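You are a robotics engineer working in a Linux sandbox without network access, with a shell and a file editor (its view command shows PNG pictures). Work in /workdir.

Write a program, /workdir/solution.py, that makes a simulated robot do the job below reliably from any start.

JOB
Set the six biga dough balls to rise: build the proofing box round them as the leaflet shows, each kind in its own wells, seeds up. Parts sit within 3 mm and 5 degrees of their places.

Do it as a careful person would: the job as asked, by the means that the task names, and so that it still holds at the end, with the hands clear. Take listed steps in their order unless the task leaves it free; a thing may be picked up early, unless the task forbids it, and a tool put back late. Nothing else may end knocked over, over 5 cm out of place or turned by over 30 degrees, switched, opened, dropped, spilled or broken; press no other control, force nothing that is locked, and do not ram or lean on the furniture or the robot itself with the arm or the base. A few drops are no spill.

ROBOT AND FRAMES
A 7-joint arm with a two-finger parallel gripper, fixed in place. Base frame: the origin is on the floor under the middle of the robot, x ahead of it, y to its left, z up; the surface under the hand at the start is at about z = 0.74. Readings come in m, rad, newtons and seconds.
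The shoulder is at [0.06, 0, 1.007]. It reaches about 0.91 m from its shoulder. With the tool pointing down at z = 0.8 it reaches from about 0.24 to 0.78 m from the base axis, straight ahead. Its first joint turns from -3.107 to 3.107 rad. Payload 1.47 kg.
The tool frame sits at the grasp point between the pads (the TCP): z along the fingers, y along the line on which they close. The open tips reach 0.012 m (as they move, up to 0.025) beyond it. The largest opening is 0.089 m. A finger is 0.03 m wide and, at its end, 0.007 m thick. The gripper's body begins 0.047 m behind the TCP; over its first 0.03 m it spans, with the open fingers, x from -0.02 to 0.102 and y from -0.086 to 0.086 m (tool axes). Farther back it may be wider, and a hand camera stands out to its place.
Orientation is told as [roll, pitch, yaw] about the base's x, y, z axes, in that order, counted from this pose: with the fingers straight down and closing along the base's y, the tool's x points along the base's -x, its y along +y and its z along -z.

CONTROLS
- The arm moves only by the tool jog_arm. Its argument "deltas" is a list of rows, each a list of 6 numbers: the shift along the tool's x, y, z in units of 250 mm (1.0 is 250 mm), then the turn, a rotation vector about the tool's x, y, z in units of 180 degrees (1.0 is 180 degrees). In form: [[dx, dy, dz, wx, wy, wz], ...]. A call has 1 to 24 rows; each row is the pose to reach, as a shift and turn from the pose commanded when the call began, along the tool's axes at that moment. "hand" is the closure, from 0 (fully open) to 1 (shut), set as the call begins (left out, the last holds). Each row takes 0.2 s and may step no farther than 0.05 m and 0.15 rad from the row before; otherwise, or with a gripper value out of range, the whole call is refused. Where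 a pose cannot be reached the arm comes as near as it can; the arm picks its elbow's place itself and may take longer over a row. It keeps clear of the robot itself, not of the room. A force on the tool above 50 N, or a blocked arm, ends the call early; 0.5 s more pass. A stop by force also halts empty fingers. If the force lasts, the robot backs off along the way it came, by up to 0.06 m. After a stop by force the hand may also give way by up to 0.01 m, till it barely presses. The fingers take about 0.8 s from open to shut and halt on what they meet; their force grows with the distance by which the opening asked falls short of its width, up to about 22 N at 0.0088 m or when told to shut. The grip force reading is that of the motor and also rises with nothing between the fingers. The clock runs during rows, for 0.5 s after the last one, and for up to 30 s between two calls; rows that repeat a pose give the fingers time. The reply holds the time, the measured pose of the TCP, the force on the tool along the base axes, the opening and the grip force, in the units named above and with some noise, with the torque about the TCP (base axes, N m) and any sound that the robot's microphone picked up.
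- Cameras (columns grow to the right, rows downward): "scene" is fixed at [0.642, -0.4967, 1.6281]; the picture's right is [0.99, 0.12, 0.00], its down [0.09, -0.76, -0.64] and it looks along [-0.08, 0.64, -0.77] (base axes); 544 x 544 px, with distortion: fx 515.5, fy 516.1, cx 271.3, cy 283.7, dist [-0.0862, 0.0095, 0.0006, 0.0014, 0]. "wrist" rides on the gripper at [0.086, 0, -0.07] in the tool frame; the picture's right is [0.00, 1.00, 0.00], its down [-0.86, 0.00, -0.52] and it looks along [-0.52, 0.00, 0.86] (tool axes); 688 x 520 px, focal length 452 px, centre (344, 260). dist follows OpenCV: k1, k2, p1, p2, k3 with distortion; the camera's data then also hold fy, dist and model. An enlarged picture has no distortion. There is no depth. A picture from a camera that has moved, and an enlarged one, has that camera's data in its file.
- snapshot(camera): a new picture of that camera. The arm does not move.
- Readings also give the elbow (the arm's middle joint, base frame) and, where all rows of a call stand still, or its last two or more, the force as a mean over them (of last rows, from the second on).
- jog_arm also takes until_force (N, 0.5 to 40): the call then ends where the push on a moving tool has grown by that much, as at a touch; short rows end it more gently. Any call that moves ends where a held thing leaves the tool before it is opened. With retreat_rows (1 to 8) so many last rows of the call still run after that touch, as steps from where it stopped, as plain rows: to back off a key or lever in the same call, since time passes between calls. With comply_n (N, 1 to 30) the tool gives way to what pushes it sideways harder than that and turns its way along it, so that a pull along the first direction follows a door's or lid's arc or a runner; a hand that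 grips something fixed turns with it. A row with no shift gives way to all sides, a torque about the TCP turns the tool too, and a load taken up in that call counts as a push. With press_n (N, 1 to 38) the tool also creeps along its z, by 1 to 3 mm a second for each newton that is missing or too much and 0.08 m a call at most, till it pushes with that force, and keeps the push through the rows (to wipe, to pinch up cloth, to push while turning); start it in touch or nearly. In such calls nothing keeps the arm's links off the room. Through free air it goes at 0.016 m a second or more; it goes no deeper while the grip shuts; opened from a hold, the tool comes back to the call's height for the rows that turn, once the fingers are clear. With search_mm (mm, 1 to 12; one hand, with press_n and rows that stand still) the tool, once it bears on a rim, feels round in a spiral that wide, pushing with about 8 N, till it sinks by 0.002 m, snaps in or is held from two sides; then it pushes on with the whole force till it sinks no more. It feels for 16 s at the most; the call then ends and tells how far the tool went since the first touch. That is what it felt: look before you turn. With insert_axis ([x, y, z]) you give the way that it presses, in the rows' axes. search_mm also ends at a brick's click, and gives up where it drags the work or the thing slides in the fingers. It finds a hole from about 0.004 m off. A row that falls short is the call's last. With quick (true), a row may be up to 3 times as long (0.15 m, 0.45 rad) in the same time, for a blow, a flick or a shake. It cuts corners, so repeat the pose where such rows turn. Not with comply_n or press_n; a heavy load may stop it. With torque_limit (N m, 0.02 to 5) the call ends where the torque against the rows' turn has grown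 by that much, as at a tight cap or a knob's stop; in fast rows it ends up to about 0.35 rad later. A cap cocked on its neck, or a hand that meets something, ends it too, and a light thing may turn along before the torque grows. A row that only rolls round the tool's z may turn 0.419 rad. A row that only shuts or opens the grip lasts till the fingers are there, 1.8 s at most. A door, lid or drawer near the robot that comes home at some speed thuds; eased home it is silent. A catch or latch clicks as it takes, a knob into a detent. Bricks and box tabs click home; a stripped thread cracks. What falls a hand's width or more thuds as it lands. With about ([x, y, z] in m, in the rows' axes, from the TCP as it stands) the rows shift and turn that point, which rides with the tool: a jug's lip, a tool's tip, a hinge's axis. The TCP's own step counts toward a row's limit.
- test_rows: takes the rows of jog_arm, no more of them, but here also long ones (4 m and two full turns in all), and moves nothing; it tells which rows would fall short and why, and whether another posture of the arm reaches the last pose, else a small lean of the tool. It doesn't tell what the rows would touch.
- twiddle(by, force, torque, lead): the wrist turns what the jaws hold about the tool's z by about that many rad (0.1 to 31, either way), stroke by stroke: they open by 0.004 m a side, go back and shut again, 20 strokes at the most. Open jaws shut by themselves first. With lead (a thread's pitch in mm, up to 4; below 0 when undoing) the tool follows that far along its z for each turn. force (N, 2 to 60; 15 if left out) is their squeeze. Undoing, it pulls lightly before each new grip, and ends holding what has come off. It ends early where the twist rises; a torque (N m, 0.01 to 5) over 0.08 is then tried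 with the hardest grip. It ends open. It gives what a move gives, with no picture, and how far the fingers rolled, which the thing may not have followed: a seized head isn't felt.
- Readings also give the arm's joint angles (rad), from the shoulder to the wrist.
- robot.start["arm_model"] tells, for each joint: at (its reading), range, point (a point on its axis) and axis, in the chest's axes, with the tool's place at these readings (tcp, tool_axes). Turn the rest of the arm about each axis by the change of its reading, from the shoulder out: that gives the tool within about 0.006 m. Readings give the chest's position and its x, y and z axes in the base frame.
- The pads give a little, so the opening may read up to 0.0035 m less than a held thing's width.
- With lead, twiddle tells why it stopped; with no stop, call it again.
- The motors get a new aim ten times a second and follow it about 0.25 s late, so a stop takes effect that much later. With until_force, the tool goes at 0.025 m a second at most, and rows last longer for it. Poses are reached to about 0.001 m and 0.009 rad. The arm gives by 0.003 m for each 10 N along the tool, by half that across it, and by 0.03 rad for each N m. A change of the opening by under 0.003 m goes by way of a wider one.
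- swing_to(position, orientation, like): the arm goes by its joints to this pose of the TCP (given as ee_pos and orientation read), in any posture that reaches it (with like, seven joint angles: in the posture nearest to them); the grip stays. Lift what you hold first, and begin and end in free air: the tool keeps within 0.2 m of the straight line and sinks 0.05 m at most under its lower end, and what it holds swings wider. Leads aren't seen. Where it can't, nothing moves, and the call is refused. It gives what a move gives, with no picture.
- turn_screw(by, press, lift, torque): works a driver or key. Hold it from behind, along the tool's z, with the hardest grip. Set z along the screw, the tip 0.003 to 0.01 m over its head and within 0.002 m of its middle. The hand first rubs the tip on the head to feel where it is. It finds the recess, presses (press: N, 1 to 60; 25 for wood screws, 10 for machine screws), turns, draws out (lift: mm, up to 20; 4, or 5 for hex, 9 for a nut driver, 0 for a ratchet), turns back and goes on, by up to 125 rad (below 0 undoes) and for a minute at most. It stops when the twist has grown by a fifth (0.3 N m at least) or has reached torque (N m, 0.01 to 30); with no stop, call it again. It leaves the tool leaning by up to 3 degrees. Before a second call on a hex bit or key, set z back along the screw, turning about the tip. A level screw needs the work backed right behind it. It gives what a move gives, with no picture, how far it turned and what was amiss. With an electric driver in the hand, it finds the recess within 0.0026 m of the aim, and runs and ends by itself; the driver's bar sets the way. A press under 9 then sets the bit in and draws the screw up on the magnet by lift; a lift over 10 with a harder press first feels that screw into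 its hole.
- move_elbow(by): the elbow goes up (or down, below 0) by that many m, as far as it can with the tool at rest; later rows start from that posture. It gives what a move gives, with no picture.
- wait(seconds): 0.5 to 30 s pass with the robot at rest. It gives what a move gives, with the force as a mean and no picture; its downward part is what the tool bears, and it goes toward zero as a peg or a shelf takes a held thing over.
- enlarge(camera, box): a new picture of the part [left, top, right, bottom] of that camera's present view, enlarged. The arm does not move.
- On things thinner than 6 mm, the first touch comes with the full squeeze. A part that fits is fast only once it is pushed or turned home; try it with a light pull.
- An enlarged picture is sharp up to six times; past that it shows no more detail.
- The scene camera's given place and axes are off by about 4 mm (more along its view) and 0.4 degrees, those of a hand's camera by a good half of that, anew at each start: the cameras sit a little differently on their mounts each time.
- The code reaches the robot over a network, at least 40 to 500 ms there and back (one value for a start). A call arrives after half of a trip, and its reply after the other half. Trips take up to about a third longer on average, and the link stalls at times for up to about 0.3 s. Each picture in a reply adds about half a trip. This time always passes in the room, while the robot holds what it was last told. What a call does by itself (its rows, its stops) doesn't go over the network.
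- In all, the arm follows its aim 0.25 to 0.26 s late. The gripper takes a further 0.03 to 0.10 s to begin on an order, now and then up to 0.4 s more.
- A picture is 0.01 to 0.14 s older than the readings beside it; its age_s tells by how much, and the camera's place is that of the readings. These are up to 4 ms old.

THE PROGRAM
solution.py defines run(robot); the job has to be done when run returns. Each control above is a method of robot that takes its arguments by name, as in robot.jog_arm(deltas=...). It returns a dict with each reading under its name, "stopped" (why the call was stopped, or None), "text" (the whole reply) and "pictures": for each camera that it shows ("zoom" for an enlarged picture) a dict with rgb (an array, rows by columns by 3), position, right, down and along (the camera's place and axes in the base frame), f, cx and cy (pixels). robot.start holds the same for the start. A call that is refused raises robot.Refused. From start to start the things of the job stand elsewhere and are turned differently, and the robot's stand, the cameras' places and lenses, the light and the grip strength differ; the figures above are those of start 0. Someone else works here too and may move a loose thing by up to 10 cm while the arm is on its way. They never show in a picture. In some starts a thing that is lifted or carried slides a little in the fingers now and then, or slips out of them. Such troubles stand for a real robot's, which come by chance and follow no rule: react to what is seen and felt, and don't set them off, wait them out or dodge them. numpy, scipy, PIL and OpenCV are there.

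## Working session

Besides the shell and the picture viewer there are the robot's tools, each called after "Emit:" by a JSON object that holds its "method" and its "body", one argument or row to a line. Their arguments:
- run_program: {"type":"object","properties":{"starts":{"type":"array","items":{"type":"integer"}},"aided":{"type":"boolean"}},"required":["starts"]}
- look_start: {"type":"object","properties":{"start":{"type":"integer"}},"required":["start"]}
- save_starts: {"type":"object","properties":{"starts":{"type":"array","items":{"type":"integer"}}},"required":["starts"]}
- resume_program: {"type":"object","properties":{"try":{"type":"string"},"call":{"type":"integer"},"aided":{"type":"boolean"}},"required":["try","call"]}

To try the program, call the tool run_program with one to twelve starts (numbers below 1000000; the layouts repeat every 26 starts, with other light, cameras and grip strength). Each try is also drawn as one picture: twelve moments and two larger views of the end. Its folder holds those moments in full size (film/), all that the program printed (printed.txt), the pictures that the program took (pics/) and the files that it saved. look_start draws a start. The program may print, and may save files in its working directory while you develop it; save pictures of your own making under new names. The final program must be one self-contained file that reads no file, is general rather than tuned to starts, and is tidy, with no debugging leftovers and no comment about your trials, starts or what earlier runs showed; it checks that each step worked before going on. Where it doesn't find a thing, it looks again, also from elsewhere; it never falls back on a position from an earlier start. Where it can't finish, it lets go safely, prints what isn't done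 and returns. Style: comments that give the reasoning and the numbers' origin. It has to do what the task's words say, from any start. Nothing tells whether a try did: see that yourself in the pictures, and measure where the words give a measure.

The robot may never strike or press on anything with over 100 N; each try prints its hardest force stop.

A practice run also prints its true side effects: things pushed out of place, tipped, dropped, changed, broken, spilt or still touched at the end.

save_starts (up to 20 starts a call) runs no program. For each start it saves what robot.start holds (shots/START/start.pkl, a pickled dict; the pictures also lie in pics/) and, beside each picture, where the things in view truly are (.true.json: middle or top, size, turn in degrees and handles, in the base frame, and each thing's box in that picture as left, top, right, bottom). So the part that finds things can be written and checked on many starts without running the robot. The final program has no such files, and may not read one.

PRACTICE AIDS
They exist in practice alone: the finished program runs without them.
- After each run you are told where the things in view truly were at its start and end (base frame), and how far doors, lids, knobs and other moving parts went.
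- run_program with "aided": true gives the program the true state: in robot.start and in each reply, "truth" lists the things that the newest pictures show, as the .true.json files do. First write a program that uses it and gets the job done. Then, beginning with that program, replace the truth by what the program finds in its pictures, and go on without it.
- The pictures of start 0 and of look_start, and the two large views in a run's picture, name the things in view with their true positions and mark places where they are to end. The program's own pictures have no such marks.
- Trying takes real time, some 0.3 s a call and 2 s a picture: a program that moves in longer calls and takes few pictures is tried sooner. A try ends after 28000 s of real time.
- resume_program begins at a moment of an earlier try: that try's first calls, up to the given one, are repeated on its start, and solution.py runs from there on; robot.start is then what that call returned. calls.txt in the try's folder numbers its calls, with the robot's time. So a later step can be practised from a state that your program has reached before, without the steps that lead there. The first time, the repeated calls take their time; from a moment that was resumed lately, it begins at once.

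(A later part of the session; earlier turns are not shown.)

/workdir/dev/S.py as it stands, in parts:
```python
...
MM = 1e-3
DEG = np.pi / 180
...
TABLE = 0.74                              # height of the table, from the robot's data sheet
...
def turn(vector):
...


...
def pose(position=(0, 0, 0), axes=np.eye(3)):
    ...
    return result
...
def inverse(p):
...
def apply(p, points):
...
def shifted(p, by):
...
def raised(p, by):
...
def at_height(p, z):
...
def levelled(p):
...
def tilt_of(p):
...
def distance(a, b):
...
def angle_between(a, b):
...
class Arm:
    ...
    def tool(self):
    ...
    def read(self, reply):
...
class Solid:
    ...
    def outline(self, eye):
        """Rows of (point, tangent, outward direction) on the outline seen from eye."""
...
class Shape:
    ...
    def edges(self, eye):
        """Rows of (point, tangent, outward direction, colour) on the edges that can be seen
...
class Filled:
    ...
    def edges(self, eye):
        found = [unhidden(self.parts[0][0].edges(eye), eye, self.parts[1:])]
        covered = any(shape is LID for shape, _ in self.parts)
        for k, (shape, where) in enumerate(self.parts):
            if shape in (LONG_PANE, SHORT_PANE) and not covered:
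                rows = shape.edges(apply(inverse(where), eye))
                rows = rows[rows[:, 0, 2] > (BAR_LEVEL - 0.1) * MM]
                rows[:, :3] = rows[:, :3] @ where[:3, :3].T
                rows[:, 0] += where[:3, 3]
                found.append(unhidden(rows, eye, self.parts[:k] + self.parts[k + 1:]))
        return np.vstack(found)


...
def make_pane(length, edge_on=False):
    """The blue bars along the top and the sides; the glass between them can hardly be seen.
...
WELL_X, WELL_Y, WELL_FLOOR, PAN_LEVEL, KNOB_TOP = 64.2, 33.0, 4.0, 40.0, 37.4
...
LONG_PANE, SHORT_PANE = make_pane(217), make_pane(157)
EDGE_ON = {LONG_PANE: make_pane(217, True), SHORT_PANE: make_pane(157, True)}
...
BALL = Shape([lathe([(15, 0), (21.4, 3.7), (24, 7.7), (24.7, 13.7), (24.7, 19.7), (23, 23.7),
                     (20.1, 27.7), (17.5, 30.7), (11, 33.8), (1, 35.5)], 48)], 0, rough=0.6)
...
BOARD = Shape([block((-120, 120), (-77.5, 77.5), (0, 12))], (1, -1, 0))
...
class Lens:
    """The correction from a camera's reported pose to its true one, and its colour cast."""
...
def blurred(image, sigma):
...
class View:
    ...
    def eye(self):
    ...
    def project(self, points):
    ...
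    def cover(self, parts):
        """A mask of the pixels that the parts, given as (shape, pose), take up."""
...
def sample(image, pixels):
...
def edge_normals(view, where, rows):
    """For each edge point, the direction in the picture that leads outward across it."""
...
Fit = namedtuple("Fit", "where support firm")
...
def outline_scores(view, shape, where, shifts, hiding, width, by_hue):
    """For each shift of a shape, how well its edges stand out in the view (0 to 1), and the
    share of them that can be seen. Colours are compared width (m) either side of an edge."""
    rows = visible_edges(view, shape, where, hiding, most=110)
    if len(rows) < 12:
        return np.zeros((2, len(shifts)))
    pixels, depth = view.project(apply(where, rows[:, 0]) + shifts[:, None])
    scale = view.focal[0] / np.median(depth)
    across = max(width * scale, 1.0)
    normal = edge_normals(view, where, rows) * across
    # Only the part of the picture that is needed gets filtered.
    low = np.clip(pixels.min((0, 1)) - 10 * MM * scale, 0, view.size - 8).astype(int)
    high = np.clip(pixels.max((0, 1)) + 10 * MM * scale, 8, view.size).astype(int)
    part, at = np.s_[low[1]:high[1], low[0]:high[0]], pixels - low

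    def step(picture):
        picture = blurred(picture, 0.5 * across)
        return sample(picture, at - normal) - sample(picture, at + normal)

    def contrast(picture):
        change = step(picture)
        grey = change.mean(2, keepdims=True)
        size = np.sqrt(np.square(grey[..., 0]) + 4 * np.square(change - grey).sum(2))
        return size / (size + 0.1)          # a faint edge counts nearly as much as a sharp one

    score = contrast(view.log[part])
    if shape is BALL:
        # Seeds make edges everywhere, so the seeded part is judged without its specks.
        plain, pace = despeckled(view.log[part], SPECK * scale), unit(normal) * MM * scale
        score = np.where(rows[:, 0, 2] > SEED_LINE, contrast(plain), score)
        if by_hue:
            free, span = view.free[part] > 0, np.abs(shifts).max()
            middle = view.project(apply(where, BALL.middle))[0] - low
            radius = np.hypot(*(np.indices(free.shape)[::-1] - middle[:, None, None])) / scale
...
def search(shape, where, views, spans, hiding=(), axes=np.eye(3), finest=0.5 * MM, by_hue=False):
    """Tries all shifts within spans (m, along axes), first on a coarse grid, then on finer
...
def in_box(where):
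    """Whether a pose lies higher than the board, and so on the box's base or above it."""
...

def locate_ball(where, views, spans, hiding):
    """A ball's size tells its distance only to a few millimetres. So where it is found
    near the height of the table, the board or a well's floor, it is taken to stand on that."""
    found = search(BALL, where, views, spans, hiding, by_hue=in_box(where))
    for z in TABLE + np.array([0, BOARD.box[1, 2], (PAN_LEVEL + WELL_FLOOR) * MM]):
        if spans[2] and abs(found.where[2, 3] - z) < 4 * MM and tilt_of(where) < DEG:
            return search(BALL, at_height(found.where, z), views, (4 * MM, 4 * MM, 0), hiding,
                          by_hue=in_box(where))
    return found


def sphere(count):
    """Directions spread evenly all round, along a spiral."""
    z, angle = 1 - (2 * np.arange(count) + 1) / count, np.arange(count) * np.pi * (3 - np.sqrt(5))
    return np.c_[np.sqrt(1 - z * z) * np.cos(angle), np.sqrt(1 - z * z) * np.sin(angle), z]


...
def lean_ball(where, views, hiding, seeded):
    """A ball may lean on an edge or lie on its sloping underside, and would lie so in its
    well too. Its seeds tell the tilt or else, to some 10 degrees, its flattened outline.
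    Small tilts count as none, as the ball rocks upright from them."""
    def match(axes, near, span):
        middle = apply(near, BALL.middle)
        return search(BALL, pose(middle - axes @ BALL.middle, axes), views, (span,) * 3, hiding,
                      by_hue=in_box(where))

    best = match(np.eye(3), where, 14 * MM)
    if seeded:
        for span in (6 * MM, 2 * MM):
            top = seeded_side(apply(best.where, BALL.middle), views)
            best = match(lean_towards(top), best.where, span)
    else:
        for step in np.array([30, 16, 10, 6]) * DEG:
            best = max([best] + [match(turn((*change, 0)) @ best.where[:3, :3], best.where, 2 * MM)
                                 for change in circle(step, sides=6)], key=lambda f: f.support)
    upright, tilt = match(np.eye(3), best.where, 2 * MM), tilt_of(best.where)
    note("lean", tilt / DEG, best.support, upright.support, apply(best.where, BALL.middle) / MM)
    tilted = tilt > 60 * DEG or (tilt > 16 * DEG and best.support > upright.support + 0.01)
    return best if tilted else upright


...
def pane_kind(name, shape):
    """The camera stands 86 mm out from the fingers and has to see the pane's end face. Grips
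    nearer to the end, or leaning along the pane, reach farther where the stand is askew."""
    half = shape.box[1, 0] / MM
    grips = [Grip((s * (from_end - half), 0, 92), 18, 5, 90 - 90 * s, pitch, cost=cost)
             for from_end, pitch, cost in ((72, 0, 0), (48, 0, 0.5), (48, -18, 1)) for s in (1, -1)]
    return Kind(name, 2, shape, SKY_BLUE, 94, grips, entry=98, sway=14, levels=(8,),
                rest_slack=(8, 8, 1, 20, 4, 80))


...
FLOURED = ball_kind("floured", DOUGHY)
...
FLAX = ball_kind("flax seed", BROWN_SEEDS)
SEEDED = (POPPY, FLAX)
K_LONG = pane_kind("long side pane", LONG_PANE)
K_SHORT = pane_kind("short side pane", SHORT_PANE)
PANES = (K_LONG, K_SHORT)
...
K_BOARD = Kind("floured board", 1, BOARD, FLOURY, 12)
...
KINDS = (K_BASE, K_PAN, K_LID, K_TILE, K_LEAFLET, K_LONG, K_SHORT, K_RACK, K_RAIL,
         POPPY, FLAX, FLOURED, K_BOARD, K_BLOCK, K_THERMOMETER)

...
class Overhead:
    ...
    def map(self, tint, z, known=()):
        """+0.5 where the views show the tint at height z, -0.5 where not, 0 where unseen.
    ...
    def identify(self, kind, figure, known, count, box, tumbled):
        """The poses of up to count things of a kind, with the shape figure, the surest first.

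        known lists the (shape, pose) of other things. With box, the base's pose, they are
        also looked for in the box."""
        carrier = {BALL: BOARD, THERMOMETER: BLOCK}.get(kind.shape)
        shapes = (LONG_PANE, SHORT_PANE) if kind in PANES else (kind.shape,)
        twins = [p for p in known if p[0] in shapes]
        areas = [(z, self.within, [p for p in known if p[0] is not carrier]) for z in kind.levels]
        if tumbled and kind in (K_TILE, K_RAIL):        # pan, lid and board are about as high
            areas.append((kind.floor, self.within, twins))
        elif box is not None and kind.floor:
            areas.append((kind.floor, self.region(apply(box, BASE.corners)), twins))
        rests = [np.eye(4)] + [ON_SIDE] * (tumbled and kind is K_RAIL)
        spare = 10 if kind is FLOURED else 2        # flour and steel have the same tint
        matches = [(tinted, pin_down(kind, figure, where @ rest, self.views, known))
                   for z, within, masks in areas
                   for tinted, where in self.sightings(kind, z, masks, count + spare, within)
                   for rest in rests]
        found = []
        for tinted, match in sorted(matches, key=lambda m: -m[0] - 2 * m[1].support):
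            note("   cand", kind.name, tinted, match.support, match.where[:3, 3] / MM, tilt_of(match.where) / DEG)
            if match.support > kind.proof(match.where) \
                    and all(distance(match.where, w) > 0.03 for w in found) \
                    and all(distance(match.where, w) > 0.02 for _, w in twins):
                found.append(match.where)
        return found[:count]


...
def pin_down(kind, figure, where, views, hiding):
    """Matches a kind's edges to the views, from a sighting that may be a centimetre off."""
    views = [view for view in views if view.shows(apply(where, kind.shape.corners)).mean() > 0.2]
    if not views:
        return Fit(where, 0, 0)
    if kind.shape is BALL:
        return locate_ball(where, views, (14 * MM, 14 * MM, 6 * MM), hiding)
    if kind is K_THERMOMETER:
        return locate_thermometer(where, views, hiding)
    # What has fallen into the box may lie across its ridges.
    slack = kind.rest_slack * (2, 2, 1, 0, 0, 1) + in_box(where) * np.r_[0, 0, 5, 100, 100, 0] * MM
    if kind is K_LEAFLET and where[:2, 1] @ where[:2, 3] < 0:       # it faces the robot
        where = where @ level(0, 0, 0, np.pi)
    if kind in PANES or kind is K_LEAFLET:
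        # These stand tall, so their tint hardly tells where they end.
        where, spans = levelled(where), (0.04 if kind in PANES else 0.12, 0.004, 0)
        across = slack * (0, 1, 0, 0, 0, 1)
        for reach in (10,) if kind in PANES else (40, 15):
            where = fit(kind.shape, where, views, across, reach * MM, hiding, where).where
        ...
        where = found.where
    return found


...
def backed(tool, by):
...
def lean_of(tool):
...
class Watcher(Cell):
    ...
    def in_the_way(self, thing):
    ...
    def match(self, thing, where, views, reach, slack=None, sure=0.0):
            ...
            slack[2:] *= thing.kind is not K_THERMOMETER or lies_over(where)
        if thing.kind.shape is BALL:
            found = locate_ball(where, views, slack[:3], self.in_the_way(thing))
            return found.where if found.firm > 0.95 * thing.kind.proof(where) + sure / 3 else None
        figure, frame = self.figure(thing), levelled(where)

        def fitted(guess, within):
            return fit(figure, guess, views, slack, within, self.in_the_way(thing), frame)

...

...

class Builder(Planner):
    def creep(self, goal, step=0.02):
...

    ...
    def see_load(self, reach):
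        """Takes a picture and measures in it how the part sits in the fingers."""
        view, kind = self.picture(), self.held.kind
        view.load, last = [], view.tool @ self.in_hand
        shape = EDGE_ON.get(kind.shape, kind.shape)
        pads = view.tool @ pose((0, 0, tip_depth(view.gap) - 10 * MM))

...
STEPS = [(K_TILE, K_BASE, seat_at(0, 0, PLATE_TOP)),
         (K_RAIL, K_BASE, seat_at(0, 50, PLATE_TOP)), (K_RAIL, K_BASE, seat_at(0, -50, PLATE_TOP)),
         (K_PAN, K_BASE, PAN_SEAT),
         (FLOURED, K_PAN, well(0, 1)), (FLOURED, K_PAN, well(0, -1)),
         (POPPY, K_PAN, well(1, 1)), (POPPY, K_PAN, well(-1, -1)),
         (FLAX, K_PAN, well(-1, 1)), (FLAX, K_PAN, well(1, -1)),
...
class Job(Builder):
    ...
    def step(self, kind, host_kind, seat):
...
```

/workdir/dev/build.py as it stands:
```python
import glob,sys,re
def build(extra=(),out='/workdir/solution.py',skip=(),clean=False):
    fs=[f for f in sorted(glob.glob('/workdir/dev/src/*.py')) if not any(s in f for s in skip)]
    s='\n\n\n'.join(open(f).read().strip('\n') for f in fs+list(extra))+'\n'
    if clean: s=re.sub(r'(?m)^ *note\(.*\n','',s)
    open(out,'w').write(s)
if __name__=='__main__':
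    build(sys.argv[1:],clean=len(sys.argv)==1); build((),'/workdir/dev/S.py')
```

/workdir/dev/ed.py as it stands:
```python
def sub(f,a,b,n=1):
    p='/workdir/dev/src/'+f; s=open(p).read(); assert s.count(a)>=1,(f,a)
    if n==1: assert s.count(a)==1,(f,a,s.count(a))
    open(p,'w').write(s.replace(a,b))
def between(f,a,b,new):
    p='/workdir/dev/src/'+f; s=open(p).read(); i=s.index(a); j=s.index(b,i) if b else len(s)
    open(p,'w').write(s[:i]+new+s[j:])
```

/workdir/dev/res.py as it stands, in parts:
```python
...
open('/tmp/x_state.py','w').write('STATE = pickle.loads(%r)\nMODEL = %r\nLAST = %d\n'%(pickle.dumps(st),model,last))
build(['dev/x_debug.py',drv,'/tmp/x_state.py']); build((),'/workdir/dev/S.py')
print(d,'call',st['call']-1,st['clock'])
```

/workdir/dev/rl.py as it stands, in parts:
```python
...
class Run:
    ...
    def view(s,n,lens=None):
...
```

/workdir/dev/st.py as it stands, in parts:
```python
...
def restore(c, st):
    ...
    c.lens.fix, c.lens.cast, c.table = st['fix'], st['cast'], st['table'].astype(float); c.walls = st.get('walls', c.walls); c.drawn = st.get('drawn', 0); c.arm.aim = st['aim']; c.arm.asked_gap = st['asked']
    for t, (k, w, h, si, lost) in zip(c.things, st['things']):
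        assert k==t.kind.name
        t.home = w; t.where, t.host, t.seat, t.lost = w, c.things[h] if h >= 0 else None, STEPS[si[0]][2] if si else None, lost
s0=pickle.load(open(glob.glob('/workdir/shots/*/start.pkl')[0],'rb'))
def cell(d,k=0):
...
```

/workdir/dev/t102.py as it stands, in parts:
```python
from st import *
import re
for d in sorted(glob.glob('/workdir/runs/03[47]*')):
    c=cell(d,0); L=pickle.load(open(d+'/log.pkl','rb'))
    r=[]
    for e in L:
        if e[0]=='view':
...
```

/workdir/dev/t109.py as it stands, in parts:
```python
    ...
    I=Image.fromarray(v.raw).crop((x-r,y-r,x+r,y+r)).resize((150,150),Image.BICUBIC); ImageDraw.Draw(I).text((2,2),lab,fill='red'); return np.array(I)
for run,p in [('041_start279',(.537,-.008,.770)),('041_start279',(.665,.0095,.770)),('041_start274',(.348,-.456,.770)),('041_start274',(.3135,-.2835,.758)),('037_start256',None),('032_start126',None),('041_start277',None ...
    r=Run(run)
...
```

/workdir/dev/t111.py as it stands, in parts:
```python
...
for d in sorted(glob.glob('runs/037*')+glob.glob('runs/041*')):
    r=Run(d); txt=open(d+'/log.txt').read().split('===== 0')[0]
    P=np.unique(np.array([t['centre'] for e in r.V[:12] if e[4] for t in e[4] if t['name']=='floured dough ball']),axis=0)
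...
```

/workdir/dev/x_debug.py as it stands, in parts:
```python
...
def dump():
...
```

```bash
cd /workdir/dev; cp S.py S_old.py; cat > /tmp/e1.py <<'EOF'
from ed import *
between('55_match.py','    def step(picture):','    score = contrast(view.log[part])','''    def step(picture, way=normal):
        picture = blurred(picture, 0.5 * across)
        return sample(picture, at - way) - sample(picture, at + way)

    def contrast(picture):
        change = step(picture)
        grey = change.mean(2, keepdims=True)
        size = np.sqrt(np.square(grey[..., 0]) + 4 * np.square(change - grey).sum(2))
        strength = size / (size + 0.1)      # a faint edge counts nearly as much as a sharp one
        if shape is not BALL or by_hue:
            return strength
        # Patches of flour make edges as strong as a pale ball's, but these run any way.
        over, along = (np.square(c).sum(2) for c in (change, step(picture, tangent)))
        return 0.1 + 0.3 * strength + 0.7 * (over - along) / (over + along + 2e-4)

''')
sub('55_match.py','''    normal = edge_normals(view, where, rows) * across
''','''    normal = edge_normals(view, where, rows) * across
    tangent = normal[:, ::-1] * (1, -1)
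''')
EOF
PYTHONPATH=. python3 /tmp/e1.py; cd ..; python3 dev/build.py; cat > dev/t112.py <<'EOF'
import sys,re,time,collections
sys.path.insert(0,'dev')
from rl import *
import S; S.note=lambda *a:None
from multiprocessing import Pool
def one(d):
    cv2.setNumThreads(1)
    r=Run(d); out=[]; cache={}; seen=set()
    def V(n):
        if n not in cache: cache[n]=r.view(n,Lens())
        return cache[n]
    for e in r.fits:
        if e[1]!='BALL' or e[2][2,3]>.757 or tilt_of(e[2])>.01 or max(e[8])<.006 or e[6]<0.42: continue
        key=(tuple(e[4]),tuple((e[3][:2,3]/.01).round()))
        if key in seen: continue
        seen.add(key)
        T=[t for n in e[4] for t in (r.e[n][4] or []) if 'ball' in t['name']]
        views=[V(n) for n in e[4]]
        for v in views: v.lens.fix=e[5]
        f=locate_ball(e[2],views,e[8],[])
        t=min(T,key=lambda t:np.hypot(*(t['centre']-f.where[:3,3])[:2])) if T else None
        err=lambda w:np.hypot(*(t['centre']-w[:3,3])[:2])/MM if t else 99
        out.append((d[14:],e[4],t['name'][:4] if t else '',t['centre'][2]>.761 if t else 0,err(e[3]),err(f.where),e[6],f.support,f.firm,f.where[:3,3]))
    return out
R=sum(Pool(2).map(one,sorted(glob.glob('runs/037*')+glob.glob('runs/041*'))),[])
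pickle.dump(R,open('/tmp/R.pkl','wb'))
for k in ('flou','popp','flax'):
  for b in (0,1):
    for early in (1,0):
        Q=[r for r in R if r[2]==k and r[3]==b and min(r[4],r[5])<8 and (r[1][0]<30)==early]; A=np.array([r[4:9] for r in Q])
        print(k,'board' if b else 'table','survey' if early else 'later',len(A),'err old/new',A[:,:2].mean(0),A[:,:2].max(0),'sup old',np.percentile(A[:,2],[0,10,50]),'new',np.percentile(A[:,3],[0,10,50]),'firm',np.sort([r[8] for r in Q if len(r[1])<3 and not early])[:3])
F=sorted([r for r in R if min(r[4],r[5])>14],key=lambda r:-r[7]); print(len(F))
for r in F[:10]: print(r[0],r[1],np.round(r[4:8],2),r[9])
EOF
time python3 dev/t112.py
```

```text
flou table survey 36 err old/new [2.07 2.31] [5.   5.59] sup old [0.56 0.74 0.77] new [0.72 0.9  0.96] firm []
flou table later 68 err old/new [0.89 1.12] [3.2  4.61] sup old [0.45 0.71 0.82] new [0.53 0.85 1.  ] firm [0.4  0.68 0.69]
flou board survey 46 err old/new [2.16 2.23] [9.71 7.07] sup old [0.48 0.55 0.64] new [0.58 0.7  0.8 ] firm []
flou board later 79 err old/new [1.23 1.44] [9.92 5.52] sup old [0.42 0.53 0.67] new [0.57 0.73 0.86] firm [0.3  0.57 0.61]
popp table survey 30 err old/new [2.08 2.41] [5.5  5.52] sup old [0.61 0.63 0.68] new [0.72 0.75 0.8 ] firm []
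popp table later 56 err old/new [1.01 1.76] [2.12 9.3 ] sup old [0.67 0.69 0.77] new [0.75 0.82 0.93] firm [0.84 0.86 0.87]
popp board survey 62 err old/new [2.01 2.14] [7.5  7.11] sup old [0.59 0.63 0.69] new [0.63 0.71 0.82] firm []
popp board later 96 err old/new [0.98 0.89] [3.54 2.55] sup old [0.47 0.68 0.76] new [0.56 0.78 0.91] firm [0.31 0.81 0.81]
flax table survey 55 err old/new [2.05 2.35] [5.59 6.8 ] sup old [0.71 0.74 0.77] new [0.74 0.81 0.87] firm []
flax table later 102 err old/new [0.75 1.26] [1.58 3.2 ] sup old [0.76 0.78 0.85] new [0.59 0.87 0.96] firm [0.89 0.9  0.91]
flax board survey 33 err old/new [1.74 1.9 ] [4.03 4.92] sup old [0.59 0.63 0.67] new [0.57 0.66 0.77] firm []
flax board later 56 err old/new [1.34 1.1 ] [4.61 2.69] sup old [0.61 0.61 0.75] new [0.62 0.67 0.89] firm [0.85 0.87 0.88]
189
279 [236, 238] [71.89 71.69  0.54  0.72] [ 0.6  -0.06  0.74]
256 [4, 8, 10, 12, 20] [346.24 343.43   0.49   0.72] [ 0.76 -0.31  0.74]
279 [180, 182] [69.44 70.04  0.64  0.72] [ 0.64 -0.02  0.75]
239 [10, 12] [124.91 123.9    0.44   0.7 ] [ 0.85 -0.03  0.74]
279 [154, 156, 158, 160] [91.36 91.13  0.55  0.68] [0.77 0.06 0.74]
279 [6, 8, 10, 12] [90.46 90.14  0.54  0.67] [0.77 0.05 0.74]
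256 [171, 173] [95.02 95.67  0.45  0.65] [ 0.23 -0.21  0.75]
279 [10, 12] [171.65 171.72   0.42   0.65] [0.89 0.16 0.74]
256 [191, 193] [95.02 96.05  0.45  0.64] [ 0.23 -0.21  0.75]
274 [259, 261] [93.38 92.89  0.53  0.61] [ 0.31 -0.28  0.74]
real	4m31.696s
user	5m44.069s
sys	0m16.876s
```

```bash
cd /workdir/dev; cat > /tmp/e1.py <<'EOF'
from ed import *
between('55_match.py','    def step(picture, way=normal):','    score = contrast(view.log[part])','''    def step(picture):
        picture = blurred(picture, 0.5 * across)
        return sample(picture, at - normal) - sample(picture, at + normal)

    def contrast(picture):
        change = step(picture)
        grey = change.mean(2, keepdims=True)
        size = np.sqrt(np.square(grey[..., 0]) + 4 * np.square(change - grey).sum(2))
        return size / (size + 0.1)          # a faint edge counts nearly as much as a sharp one

''')
sub('55_match.py','''    tangent = normal[:, ::-1] * (1, -1)
''','')
sub('55_match.py','''def locate_ball(''','''def roundest(where, views, spans, hiding, axes=np.eye(3)):
    """Finds and rates a floured ball by how well the pictures' own edges run along its outline.
    Patches of flour and the board's corners make edges as strong, but these run any way.
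    They reach 0.37, and a ball 0.42 or more; 0.14 is added to bring that to a support's scale."""
    steps = [np.arange(-span, span + MM, 2 * MM) for span in spans]
    shifts, sums = np.stack(np.meshgrid(*steps), -1).reshape(-1, 3) @ axes.T, []
    for view in views:
        rows = BALL.edges(apply(inverse(where), view.eye))
        rows = rows[::len(rows) // 48]
        x, y = (cv2.Sobel(blurred(view.log, 0.6), -1, k, 1 - k, scale=1 / 8) for k in (1, 0))
        way = np.dstack([(x * x - y * y).sum(2), 2 * (x * y).sum(2)])       # twice the angle
        way = blurred(way / ((x * x + y * y).sum(2, keepdims=True) + 3e-5), 0.6)
        pixels, _ = view.project(apply(where, rows[:, 0]) + shifts[:, None])
        u, v = edge_normals(view, where, rows).T
        seen = sample(view.free * (1 - view.cover(hiding)), pixels)
        seen = seen * ((pixels > 2) & (pixels < view.size - 3)).all(2)
        along = (sample(way, pixels) * np.c_[u * u - v * v, 2 * u * v]).sum(2)
        sums.append([(along * seen).mean(1), seen.mean(1)])
    along, seen = np.transpose(sums, (1, 0, 2))
    means = 0.14 + along[::-1].cumsum(0) / (seen[::-1].cumsum(0) + 0.3)
    best = means[-1].argmax()
    return Fit(shifted(where, shifts[best]), means[-1, best], means[0, best])


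def locate_ball(''')
EOF
PYTHONPATH=. python3 /tmp/e1.py; cd ..; python3 dev/build.py; cat > dev/t113.py <<'EOF'
import sys,re,time,collections
sys.path.insert(0,'dev')
from rl import *
import S; S.note=lambda *a:None
from multiprocessing import Pool
def one(d):
    cv2.setNumThreads(1)
    r=Run(d); out=[]; cache={}; seen=set()
    def V(n):
        if n not in cache: cache[n]=r.view(n,Lens())
        return cache[n]
    for e in r.fits[::-1]:
        if e[1]!='BALL' or e[3][2,3]>.757 or tilt_of(e[2])>.01 or e[6]<0.44 or len(e[4])>3 or e[4][0]<30: continue
        key=(tuple(e[4]),tuple((e[3][:2,3]/.02).round()))
        if key in seen: continue
        seen.add(key)
        T=[t for n in e[4] for t in (r.e[n][4] or []) if 'ball' in t['name']]
        t=min(T,key=lambda t:np.hypot(*(t['centre']-e[3][:3,3])[:2])) if T else None
        err=lambda w:np.hypot(*(t['centre']-w[:3,3])[:2])/MM if t else 99
        if err(e[3])<25 and t['name'][:4]!='flou': continue
        views=[V(n) for n in e[4]]
        for v in views: v.lens.fix=e[5]
        f=roundest(e[3],views,(.002,.002,0),[])
        out.append((d[14:],e[4],t['centre'][2]>.761 if t else 0,err(e[3]),e[6],f.support,f.firm,f.where[:3,3]))
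    return out
R=sum(Pool(2).map(one,[glob.glob('runs/0[34][17]_start%d'%n)[0] for n in (279,256,274,293,253,277,280,251,239,278)],1),[])
for b in (0,1):
  for k in (1,2,3):
    Q=[r for r in R if r[2]==b and r[3]<8 and len(r[1])==k]
    print('board' if b else 'table',k,len(Q),'old',np.sort([r[4] for r in Q])[:5],'new',np.sort([r[5] for r in Q])[:5],'firm',np.sort([r[6] for r in Q])[:5])
F=sorted([r for r in R if r[3]>14],key=lambda r:-r[5]); print(len(F))
for r in F[:8]+[r for r in F if len(r[1])==3][:6]: print(r[0],r[1],np.round(r[3:7],2),r[7])
EOF
time python3 dev/t113.py
```

```text
table 1 12 old [0.56 0.56 0.69 0.7  0.77] new [0.58 0.59 0.71 0.81 0.83] firm [0.58 0.59 0.71 0.81 0.83]
table 2 12 old [0.44 0.45 0.66 0.76 0.78] new [0.46 0.47 0.71 0.88 0.95] firm [0.25 0.29 0.6  0.76 0.84]
table 3 10 old [0.69 0.71 0.71 0.8  0.81] new [0.81 0.86 0.89 0.89 0.98] firm [0.61 0.63 0.68 0.68 0.85]
board 1 9 old [0.53 0.58 0.6  0.65 0.66] new [0.69 0.71 0.73 0.74 0.76] firm [0.69 0.71 0.73 0.74 0.76]
board 2 13 old [0.48 0.51 0.52 0.54 0.6 ] new [0.53 0.71 0.72 0.75 0.77] firm [0.2  0.6  0.66 0.66 0.72]
board 3 16 old [0.52 0.52 0.52 0.53 0.54] new [0.68 0.69 0.74 0.75 0.76] firm [0.6  0.69 0.69 0.7  0.71]
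59
279 [180, 182] [70.04  0.63  0.55  0.52] [ 0.64 -0.02  0.75]
279 [230, 232, 234] [86.29  0.48  0.54  0.52] [0.78 0.05 0.74]
256 [191, 193] [96.05  0.46  0.52  0.5 ] [ 0.23 -0.21  0.75]
256 [191, 193] [95.02  0.45  0.52  0.48] [ 0.23 -0.21  0.75]
279 [236, 238] [71.89  0.54  0.52  0.36] [ 0.6  -0.06  0.74]
274 [325, 327] [93.47  0.56  0.51  0.46] [ 0.31 -0.28  0.74]
256 [171, 173] [96.05  0.46  0.51  0.53] [ 0.23 -0.21  0.75]
256 [171, 173] [95.02  0.45  0.5   0.51] [ 0.23 -0.21  0.76]
279 [230, 232, 234] [86.29  0.48  0.54  0.52] [0.78 0.05 0.74]
274 [263, 265, 267] [94.37  0.58  0.44  0.41] [ 0.31 -0.28  0.73]
256 [183, 185, 187] [52.89  0.48  0.44  0.27] [ 0.31 -0.23  0.75]
274 [253, 255, 257] [94.28  0.46  0.44  0.42] [ 0.31 -0.28  0.73]
256 [191, 193, 195] [46.33  0.45  0.43  0.37] [ 0.38 -0.23  0.74]
274 [291, 293, 295] [94.28  0.58  0.42  0.38] [ 0.31 -0.28  0.73]
real	0m17.658s
user	0m19.097s
sys	0m3.567s
```

```bash
cd /workdir/dev; cat > /tmp/e1.py <<'EOF'
from ed import *
between('55_match.py','def roundest(','def sphere(','''def roundest(where, views, spans, hiding, axes=np.eye(3)):
    """Searches for a floured ball by how well the pictures' own edges run along its outline.
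    Patches of flour and the board's corners make edges as strong, but these run any way.
    They reach 0.4 and a ball 0.5 or more; 0.1 is added to bring that to a support's scale."""
    steps = [np.arange(-span, span + MM, 2 * MM) for span in spans]
    shifts, sums = np.stack(np.meshgrid(*steps), -1).reshape(-1, 3) @ axes.T, []
    for view in views:
        rows = BALL.edges(apply(inverse(where), view.eye))
        rows = rows[::len(rows) // 48]
        x, y = (cv2.Sobel(blurred(view.log, 0.6), -1, k, 1 - k, scale=1 / 8) for k in (1, 0))
        way = np.dstack([(x * x - y * y).sum(2), 2 * (x * y).sum(2)])       # twice the angle
        way = blurred(way / ((x * x + y * y).sum(2, keepdims=True) + 3e-5), 0.6)
        pixels, _ = view.project(apply(where, rows[:, 0]) + shifts[:, None])
        u, v = edge_normals(view, where, rows).T
        free = view.free * (1 - view.cover([part for part in hiding if part[0] is not BOARD]))
        seen = sample(free, pixels) * ((pixels > 2) & (pixels < view.size - 3)).all(2)
        along = (sample(way, pixels) * np.c_[u * u - v * v, 2 * u * v]).sum(2)
        sums.append([(along * seen).mean(1), seen.mean(1)])
    mean, last = (0.1 + along / (seen + 0.3) for along, seen in (np.sum(sums, 0), sums[-1]))
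    for other in (place for shape, place in hiding if shape is BALL):
        mean[np.linalg.norm(shifts + (where - other)[:3, 3], axis=1) < 0.03] = 0
    best = mean.argmax()
    return Fit(shifted(where, shifts[best]), mean[best], last[best])


def rate_ball(found, views, hiding, seeded):
    """Outside the box, a floured ball's outline has to be round as well as to stand out."""
    if seeded or in_box(found.where):
        return found
    rounded = roundest(found.where, views, (4 * MM, 4 * MM, 0), hiding)
    return Fit(found.where, *np.minimum(rounded[1:], np.add(found[1:], 0.08)))


def locate_ball(where, views, spans, hiding, seeded):
    """A ball's size tells its distance only to a few millimetres. So where it is found
    near the height of the table, the board or a well's floor, it is taken to stand on that."""
    found = search(BALL, where, views, spans, hiding, by_hue=in_box(where))
    for z in TABLE + np.array([0, BOARD.box[1, 2], (PAN_LEVEL + WELL_FLOOR) * MM]):
        if spans[2] and abs(found.where[2, 3] - z) < 4 * MM and tilt_of(where) < DEG:
            found = search(BALL, at_height(found.where, z), views, (4 * MM, 4 * MM, 0), hiding,
                           by_hue=in_box(where))
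    return rate_ball(found, views, hiding, seeded)


''')
sub('55_match.py','    return best if tilted else upright','    return rate_ball(best if tilted else upright, views, hiding, seeded)')
sub('65_find.py','(14 * MM, 14 * MM, 6 * MM), hiding)','(14 * MM, 14 * MM, 6 * MM), hiding, kind in SEEDED)')
sub('75_watch.py','''            found = locate_ball(where, views, slack[:3], self.in_the_way(thing))
''','''            found = locate_ball(where, views, slack[:3], hiding, thing.kind in SEEDED)
''')
sub('75_watch.py','''        if thing.kind.shape is BALL:
            found = locate''','''        hiding = self.in_the_way(thing)
        if thing.kind.shape is BALL:
            found = locate''')
sub('75_watch.py','views, slack, within, self.in_the_way(thing), frame)','views, slack, within, hiding, frame)')
sub('65_find.py','''                   for rest in rests]
        found = []
''','''                   for rest in rests]
        # White on white, a floured ball may not show by its tint at all.
        matches += [(0.3, roundest(raised(where, BOARD.box[1, 2]), self.views,
                                   BOARD.box[1] * (1, 1, 0), known, levelled(where)[:3, :3]))
                    for shape, where in known if shape is BOARD and kind is FLOURED]
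        found = []
''')
sub('65_find.py','spare = 10 if kind is FLOURED','spare = 6 if kind is FLOURED')
sub('65_find.py','else 2        # flour','else 2         # flour')
sub('60_kinds.py','POPPY, FLAX, FLOURED, K_BOARD,','POPPY, FLAX, K_BOARD, FLOURED,')

# panes
sub('60_kinds.py','''                rest_slack=(8, 8, 1, 20, 4, 80))''','''                rest_slack=(8, 8, 1, 20, 4, 80), hand_slack=(3, 0.7, 2, 3, 60, 3))''')
sub('80_skills.py','''        view.load, last = [], view.tool @ self.in_hand
''','''        view.load = []
        last = view.tool @ (flat_to_pads(self.in_hand) if kind in PANES else self.in_hand)
''')
sub('80_skills.py','''class Builder(Planner):''','''def flat_to_pads(in_hand):
    """The nearest pose in which a thin part lies flat and midway between the pads."""
    normal = in_hand[:3, 1] * np.sign(in_hand[1, 1])
    return pose(in_hand[:3, 3] * (1, 0, 1), turn(np.cross(normal, (0, 1, 0))) @ in_hand[:3, :3])


class Builder(Planner):''')
EOF
PYTHONPATH=. python3 /tmp/e1.py; cd ..; python3 dev/build.py; sed -n '/^def fit(/,$p' dev/src/50_vision.py; cat > dev/t114.py <<'EOF'
import sys,re,time,collections
sys.path.insert(0,'dev')
from rl import *
from st import cell
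import S; S.note=lambda *a:None
np.set_printoptions(precision=1)
if len(sys.argv)>1:
    for k in PANES: k.hand_slack=np.array(eval(sys.argv[1]))*MM
for run,step in [('041_start273',10),('041_start276',10),('041_start280',10),('037_start255',10),('041_start292',11),('041_start292',10),('041_start293',10),('041_start278',11),('037_start256',10)]:
    r=Run(run); c=cell(r.dir,step); t=open(r.dir+'/log.txt').read().split('===== %d'%step)[1].split('=====')[0]
    t0=t[:t.index('\nentry')]; g=int(re.findall(r"#(\d+) \S+ jog_arm 1 \{'hand': 1.0",t0)[-1])
    where=[e[3] for e in r.fits if e[1]=='LONG_PANE' and e[4][-1]<g][-1]
    ns=[e[1] for e in r.V if e[1]>g][:4]; pre=[e for e in r.V if e[1]<g][-1][2]
    grip=min(K_LONG.grips,key=lambda q:distance(backed(where@q.taking,.04),pre)+angle_between(where@q.taking,pre))
    c.held=c.one(K_LONG); c.in_hand=inverse(grip.tool); c.holds=lambda:True
    print(run,step,'pitch',round(lean_of(grip.tool)/DEG))
    for n,reach in zip(ns,(6,6,3,3)):
        v=r.view(n); c.picture=lambda:v; c.see_load(reach*MM); w=v.tool@c.in_hand; mid=apply(w,(0,0,.049))
        T=min([q for q in v.truth if q['name']=='long side pane'],key=lambda q:np.linalg.norm(q['centre']-mid))
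        old=[e for e in r.fits if e[4]==[n] and e[1] in(None,'LONG_PANE')][0][3]
        R=levelled(v.tool)[:3,:3]; nrm=c.in_hand[:3,1]*np.sign(c.in_hand[1,1])
        print('  ',n,'err',(mid-T['centre'])@R/MM,'old',(apply(old,(0,0,.049))-T['centre'])@R/MM,'tilt %.1f'%(tilt_of(w)/DEG),[T[k] for k in T if 'tilt' in k],'yaw/roll in hand',nrm[::2]/MM,'y %.1f'%(c.in_hand[1,3]/MM))
EOF
time python3 dev/t114.py
```

```text
def fit(shape, where, views, slack, reach, hiding=(), frame=None, lens_slack=(0,) * 6):
    """Moves a shape until its edges lie on those in the views, first looking reach (m) far.

    slack holds how far it may be from the first guess, as three shifts (m) and three turns
    (rad) along the axes of frame; a 0 holds that direction. With lens_slack the camera's
    mounting is fitted too."""
    frame = pose(where[:3, 3]) if frame is None else frame
    slack = np.r_[slack, lens_slack]
    free, lens = slack > 0, views[0].lens
    first, first_fix, state = where, lens.fix, np.zeros(12)
    for number, share in enumerate((1, 0.7, 0.45, 0.25, 0, 0)):
        if number % 2 == 0:
            edges = [visible_edges(view, shape, where, hiding) for view in views]
        matches, strength, window = [], [], []
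        for view, rows in zip(views, edges):
            if len(rows):
                # Errors count in pixels, or in the shape's own roughness where that is more.
                scale = view.focal[0] / np.median(view.project(apply(where, rows[:, 0]))[1])
                least = max(1.0, shape.rough * scale)
                wide = max(share * reach * scale, 2 * least)
                pixels, normal, step = find_edges(view, where, rows, wide)
                matches.append((view, rows[:, 0], pixels, normal / least))
                strength, window = np.r_[strength, step], np.r_[window, [wide / least] * len(rows)]
        if not matches:
            lens.fix = first_fix
            return Fit(first, 0, 0)
        weight = (strength > WEAKEST_EDGE) * np.minimum(strength / (np.median(strength) + 1), 1)
        for cut in (window, window * 0.7, np.maximum(window * 0.5, 1.2)):
            errors, jacobians = [], []
            for view, local, pixels, normal in matches:
                points = apply(where, local)
                seen = apply(inverse(view.camera), points)
                errors.append(np.sum(normal * (pixels - view.project(points)[0]), 1))
                pull = normal * view.focal / seen[:, 2:]
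                pull = np.c_[pull, -np.sum(pull * seen[:, :2], 1) / seen[:, 2]]
                in_frame = pull @ view.camera[:3, :3].T @ frame[:3, :3]
                lever = apply(inverse(frame), points) - state[:3]
                jacobians.append(np.c_[in_frame, np.cross(lever, in_frame),
                                       -pull, -np.cross(seen, pull)])
            error, jacobian = np.concatenate(errors), np.vstack(jacobians)[:, free]
            # Neighbouring edge points share their errors, so each counts for little.
            w = 0.3 * weight * np.maximum(1 - (error / cut) ** 2, 0) ** 2
            prior = 1 / slack[free] ** 2
            state[free] += np.linalg.solve(jacobian.T @ (w[:, None] * jacobian) + np.diag(prior),
                                           jacobian.T @ (w * error) - prior * state[free])
            where = frame @ pose(state[:3], turn(state[3:6])) @ inverse(frame) @ first
            lens.fix = first_fix @ pose(state[6:9], turn(state[9:]))
    # A part that has slid along its length still matches its long edges, so both sorts of
    # edge must be found, and in the newest view, unless that hides them.
    found = (np.abs(error) < 1.2) & (weight > 0)
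    newest, lengthwise = found[len(found) - len(edges[-1]):], np.abs(edges[-1][:, 1, 0]) > 0.7
    firm = min((newest[sort].sum() + 2) / (sort.sum() + 2) for sort in (lengthwise, ~lengthwise))
    return Fit(where, found.sum() / max(len(found), 100), firm)

Traceback (most recent call last):
  File "/workdir/dev/t114.py", line 10, in <module>
    r=Run(run); c=cell(r.dir,step); t=open(r.dir+'/log.txt').read().split('===== %d'%step)[1].split('=====')[0]
                  ~~~~^^^^^^^^^^^^
  File "/workdir/dev/st.py", line 16, in cell
    c=Job(types.SimpleNamespace(start=s0)); restore(c,st); return c
                                            ~~~~~~~^^^^^^
  File "/workdir/dev/st.py", line 11, in restore
    assert k==t.kind.name
           ^^^^^^^^^^^^^^
AssertionError

real	0m2.535s
user	0m2.424s
sys	0m0.133s
```

```bash
cd /workdir; python3 - <<'EOF'
for p in ('dev/st.py','dev/x_debug.py'):
    s=open(p).read()
    s=s.replace("    for t, (k, w, h, si, lost) in zip(c.things, st['things']):","    names = [x[0] for x in st['things']]; ts = sorted(c.things, key=lambda t: names.index(t.kind.name))\n    for t, (k, w, h, si, lost) in zip(ts, st['things']):").replace("c.things[h] if h >= 0 else None, STEPS","ts[h] if h >= 0 else None, STEPS")
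    open(p,'w').write(s)
EOF
time python3 dev/t114.py
```

```text
041_start273 10 pitch 18
   368 err [ 0.9  0.5 -2.2] old [ 1.5  3.1 -3.9] tilt 7.7 [8] yaw/roll in hand [0.8 1.3] y 0.8
   372 err [ 2.6 -0.7 -3.1] old [ 2.4  2.1 -2.7] tilt 2.0 [3] yaw/roll in hand [0.4 0.4] y -0.3
   375 err [ 2.5 -0.7 -4.5] old [ 2.4  2.3 -4.5] tilt 0.2 [1] yaw/roll in hand [1.2 1.6] y -0.8
   382 err [ 2.4 -0.5 -5.4] old [ 2.4  2.4 -5.4] tilt 0.2 [1] yaw/roll in hand [0.9 1. ] y -0.7
041_start276 10 pitch 0
   352 err [ 0.8 -0.1 -2.4] old [ 0.8 -0.1 -2.8] tilt 4.9 [5] yaw/roll in hand [-0.1  0.6] y 0.2
   355 err [ 1.   0.2 -2.9] old [ 0.3 -0.  -5. ] tilt 0.3 [0] yaw/roll in hand [-0.8  0.8] y 0.5
   358 err [ 0.7 -0.5 -3.4] old [10.7 -0.3 13.6] tilt 9.9 [10] yaw/roll in hand [-1.7  0.1] y -0.1
   364 err [-0.   0.  -4.1] old [10.5 -0.  14.7] tilt 10.7 [10] yaw/roll in hand [-1.8 -0.2] y 0.1
041_start280 10 pitch 18
   452 err [ 1.6  0.7 -1.9] old [ 1.4  0.9 -1.4] tilt 2.8 [3] yaw/roll in hand [-0.2  0. ] y 0.2
   454 err [ 1.9  0.8 -2.7] old [ 2.   0.8 -3. ] tilt 0.8 [0] yaw/roll in hand [-1.2 -0.2] y 0.3
   457 err [ 2.4  0.  -3.6] old [ 2.5 -0.  -3.9] tilt 0.2 [0] yaw/roll in hand [-0.8 -0. ] y 0.3
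   461 err [ 1.7  0.5 -3.5] old [ 1.8  0.5 -3.7] tilt 0.3 [0] yaw/roll in hand [-1.   0.3] y 0.5
037_start255 10 pitch 18
   378 err [ 0.1 -0.1 -0.8] old [ 0.3 -0.2 -1.1] tilt 4.6 [5] yaw/roll in hand [-0.  1.] y 0.3
   381 err [ 0.8  0.4 -1.6] old [ 1.1  0.4 -2.3] tilt 0.2 [0] yaw/roll in hand [-0.6 -1.1] y -0.2
   384 err [ 1.2  0.3 -2.5] old [ 1.7  0.3 -3.8] tilt 0.7 [0] yaw/roll in hand [-1.6 -0.3] y 0.1
   389 err [ 1.4  0.7 -2.6] old [ 2.   0.6 -3.9] tilt 0.6 [0] yaw/roll in hand [-2.   0.7] y 0.3
041_start292 11 pitch 0
   426 err [ 0.4  0.2 -0.6] old [ 0.4  0.2 -0.8] tilt 1.1 [1] yaw/roll in hand [ 0.  -2.4] y 0.2
   428 err [ 0.  -0.5 -0.8] old [ 0.  -0.4 -0.9] tilt 0.3 [0] yaw/roll in hand [-0.1 -2.4] y -0.0
   431 err [ 0.1 -1.  -1.2] old [ 0.1 -0.9 -1.3] tilt 0.3 [0] yaw/roll in hand [ 0.4 -2.6] y -0.1
   436 err [ 0.4  0.1 -1.9] old [ 0.4  0.2 -2.1] tilt 0.3 [0] yaw/roll in hand [ 0.2 -2.8] y 0.3
041_start292 10 pitch 0
   400 err [ 0.2 -0.1 -1.4] old [ 0.2  0.1 -1.7] tilt 4.9 [5] yaw/roll in hand [ 0.2 -2.7] y 0.2
   402 err [ 0.2 -0.8 -3.8] old [ 0.  -0.6 -2.9] tilt 0.0 [1] yaw/roll in hand [ 0.1 -3.9] y 0.0
   405 err [ 0.3  0.  -3.3] old [ 0.3  0.1 -3.4] tilt 0.5 [1] yaw/roll in hand [-0.4 -3.7] y 0.3
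   411 err [ 0.   0.  -2.5] old [ 0.1  0.2 -2.6] tilt 0.1 [0] yaw/roll in hand [-0.1 -3.7] y 0.4
041_start293 10 pitch 0
   528 err [-0.3  0.3 -1.9] old [-0.3  0.1 -2. ] tilt 1.4 [1] yaw/roll in hand [-1.1 -0. ] y 0.6
   531 err [ 1.2  0.7 -3.2] old [ 1.4  0.5 -3.9] tilt 0.4 [0] yaw/roll in hand [0.2 4.3] y -0.1
   534 err [ 0.7  0.8 -3.8] old [ 0.7  0.5 -4. ] tilt 0.3 [1] yaw/roll in hand [-1.1  1. ] y 0.7
   541 err [ 1.3  0.7 -4.5] old [ 1.3  0.5 -4.5] tilt 0.2 [1] yaw/roll in hand [-0.6  1.4] y 0.6
041_start278 11 pitch 0
   368 err [-0.9  0.6 -0.2] old [-0.9  0.8 -0.2] tilt 3.0 [3] yaw/roll in hand [ 0.  -1.8] y 0.2
   370 err [-0.8 -0.6 -1.1] old [-0.8 -0.5 -1.2] tilt 0.4 [0] yaw/roll in hand [-0.3 -0.8] y 0.0
   373 err [-0.4 -0.1 -2.9] old [-0.4 -0.1 -3.1] tilt 0.1 [0] yaw/roll in hand [-0.2 -0.7] y 0.1
   377 err [-0.8 -0.2 -1.7] old [-0.7 -0.2 -1.6] tilt 0.1 [0] yaw/roll in hand [-0.1 -0.9] y 0.3
037_start256 10 pitch 0
   662 err [ 1.   0.  -0.1] old [-0.  -0.1  5.4] tilt 1.5 [1] yaw/roll in hand [-1.1  1.6] y 0.2
   664 err [ 1.3  0.2 -0.6] old [0.4 0.3 4.9] tilt 1.0 [1] yaw/roll in hand [-0.6  1.7] y 0.5
   667 err [ 1.2  0.3 -1.9] old [0.4 0.7 9.5] tilt 0.7 [1] yaw/roll in hand [0.1 0.9] y 0.4
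   673 err [ 1.1  0.7 -2.3] old [ 0.8  1.1 12.9] tilt 2.5 [2] yaw/roll in hand [-0.6  0.1] y 0.6
real	0m5.442s
user	0m5.493s
sys	0m0.097s
```

```bash
cd /workdir; python3 - <<'EOF'
s=open('dev/t114.py').read()
s=s.replace("for run,step in [","import re\nth,piv=float(sys.argv[2]),sys.argv[3]; E=[]\nsrc=open('dev/S.py').read(); f=src[src.index('def make_pane'):src.index('def make_lid')].replace('(-2.5, 2.5)','(-%g, %g)'%(th,th)); exec(f,S.__dict__); S.EDGE_ON[LONG_PANE]=S.make_pane(217,True)\nimport textwrap; f=textwrap.dedent(src[src.index('    def see_load'):src.index('    def height_over')]).replace('- 10 * MM','- %s * MM'%piv); exec(f,S.__dict__); Job.see_load=S.see_load\nfor run,step in [")
s=s.replace("    print(run,step,","    (run,step,").replace("        print('  ',n,'err'","        if n>ns[1]: E.append(np.r_[(mid-T['centre'])@R/MM,tilt_of(w)/DEG-[T[k] for k in T if 'tilt' in k][0]])\n        ('  ',n,'err'")
s+="E=np.array(E); print(sys.argv[1:],'mean',E.mean(0),'sd',E.std(0),'max',np.abs(E).max(0),'pitched x',E[[0,1,4,5,6,7],0])\n"
open('dev/t115.py','w').write(s)
EOF
for sl in "3,.7,2,3,60,3" "1.5,.7,1,3,60,3" "0.7,.7,0.7,3,60,3"; do for th in 2.5 2.4 2.3; do for p in 10 18; do python3 dev/t115.py $sl $th $p & done; wait; done; done
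```

```text
['3,.7,2,3,60,3', '2.5', '18'] mean [ 0.9  0.1 -3.  -0. ] sd [0.9 0.5 1.1 0.5] max [2.5 1.  5.3 0.8] pitched x [2.5 2.4 2.4 1.7 1.2 1.4]
['3,.7,2,3,60,3', '2.5', '10'] mean [ 0.9  0.1 -3.1 -0. ] sd [0.9 0.5 1.1 0.5] max [2.5 1.  5.4 0.8] pitched x [2.5 2.4 2.4 1.7 1.2 1.4]
['3,.7,2,3,60,3', '2.4', '18'] mean [ 0.   0.1 -0.1  0.3] sd [0.6 0.5 1.  0.5] max [1.4 1.  1.8 1.2] pitched x [ 0.6  0.5  0.7 -0.  -0.5 -0.3]
['3,.7,2,3,60,3', '2.4', '10'] mean [ 0.   0.1 -0.1  0.3] sd [0.7 0.5 1.2 0.5] max [1.4 1.  2.5 1.3] pitched x [ 0.6  0.4  0.7 -0.  -0.5 -0.3]
['3,.7,2,3,60,3', '2.3', '10'] mean [ 0.3  0.2  4.6 -0.2] sd [3.7 0.6 4.2 3.4] max [10.6  1.2 15.8  9.7] pitched x [-1.2 -1.5 -1.  -1.8 -2.3 -2.2]
['3,.7,2,3,60,3', '2.3', '18'] mean [-0.9  0.2  3.   0.8] sd [1.  0.6 1.9 0.9] max [2.4 1.2 5.7 2.3] pitched x [-1.2 -1.5 -1.  -1.8 -2.4 -2.2]
['1.5,.7,1,3,60,3', '2.5', '10'] mean [ 0.7  0.1 -2.3 -0.1] sd [0.8 0.5 1.2 0.5] max [2.2 1.  4.5 0.8] pitched x [1.6 1.6 2.2 1.6 0.5 0.9]
['1.5,.7,1,3,60,3', '2.5', '18'] mean [ 1.9  0.1 -1.4 -1.1] sd [3.2 0.5 2.5 3. ] max [10.7  1.   4.9  9.7] pitched x [1.6 1.6 2.2 1.6 0.5 0.9]
['1.5,.7,1,3,60,3', '2.4', '18'] mean [0.  0.1 0.2 0.2] sd [0.7 0.5 0.9 0.4] max [1.4 1.  1.6 0.7] pitched x [ 0.5  0.3  1.1  0.3 -0.6 -0.4]
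['1.5,.7,1,3,60,3', '2.4', '10'] mean [0.  0.1 0.  0.2] sd [0.7 0.5 1.1 0.4] max [1.4 1.  2.  0.7] pitched x [ 0.5  0.3  1.1  0.3 -0.6 -0.4]
['1.5,.7,1,3,60,3', '2.3', '18'] mean [-0.5  0.2  2.1  0.8] sd [0.9 0.7 1.4 0.8] max [2.1 1.8 3.9 2.2] pitched x [-0.5 -0.9  1.2 -0.3 -1.7 -1.5]
['1.5,.7,1,3,60,3', '2.3', '10'] mean [-0.6  0.2  2.2  0.8] sd [0.9 0.6 1.4 0.9] max [2.1 1.5 4.4 2.4] pitched x [-0.6 -1.   1.1 -0.4 -1.8 -1.8]
['0.7,.7,0.7,3,60,3', '2.5', '10'] mean [ 0.7  0.1 -1.6 -0.1] sd [0.7 0.5 1.4 0.4] max [2.1 1.  4.5 0.8] pitched x [1.1 1.  2.1 1.5 0.2 0.4]
['0.7,.7,0.7,3,60,3', '2.5', '18'] mean [ 0.7  0.1 -1.6 -0.1] sd [0.7 0.5 1.4 0.4] max [2.1 1.  4.5 0.8] pitched x [1.1 1.  2.1 1.5 0.1 0.4]
['0.7,.7,0.7,3,60,3', '2.4', '18'] mean [0.1 0.1 0.1 0.1] sd [0.7 0.5 0.9 0.3] max [1.5 1.  1.6 0.6] pitched x [ 0.5  0.3  1.5  0.7 -0.5 -0.4]
['0.7,.7,0.7,3,60,3', '2.4', '10'] mean [0.1 0.1 0.1 0.1] sd [0.7 0.5 0.9 0.4] max [1.5 1.  1.6 0.6] pitched x [ 0.6  0.4  1.5  0.7 -0.5 -0.4]
['0.7,.7,0.7,3,60,3', '2.3', '18'] mean [-0.2  0.2  1.   0.3] sd [0.9 0.7 1.2 0.3] max [2.2 1.8 2.5 1. ] pitched x [ 0.1 -0.2  1.6  0.9 -0.9 -0.9]
['0.7,.7,0.7,3,60,3', '2.3', '10'] mean [-0.2  0.2  1.   0.4] sd [0.9 0.7 1.3 0.4] max [2.2 1.8 2.6 1.3] pitched x [ 0.1 -0.3  1.7  1.  -1.1 -0.9]
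```

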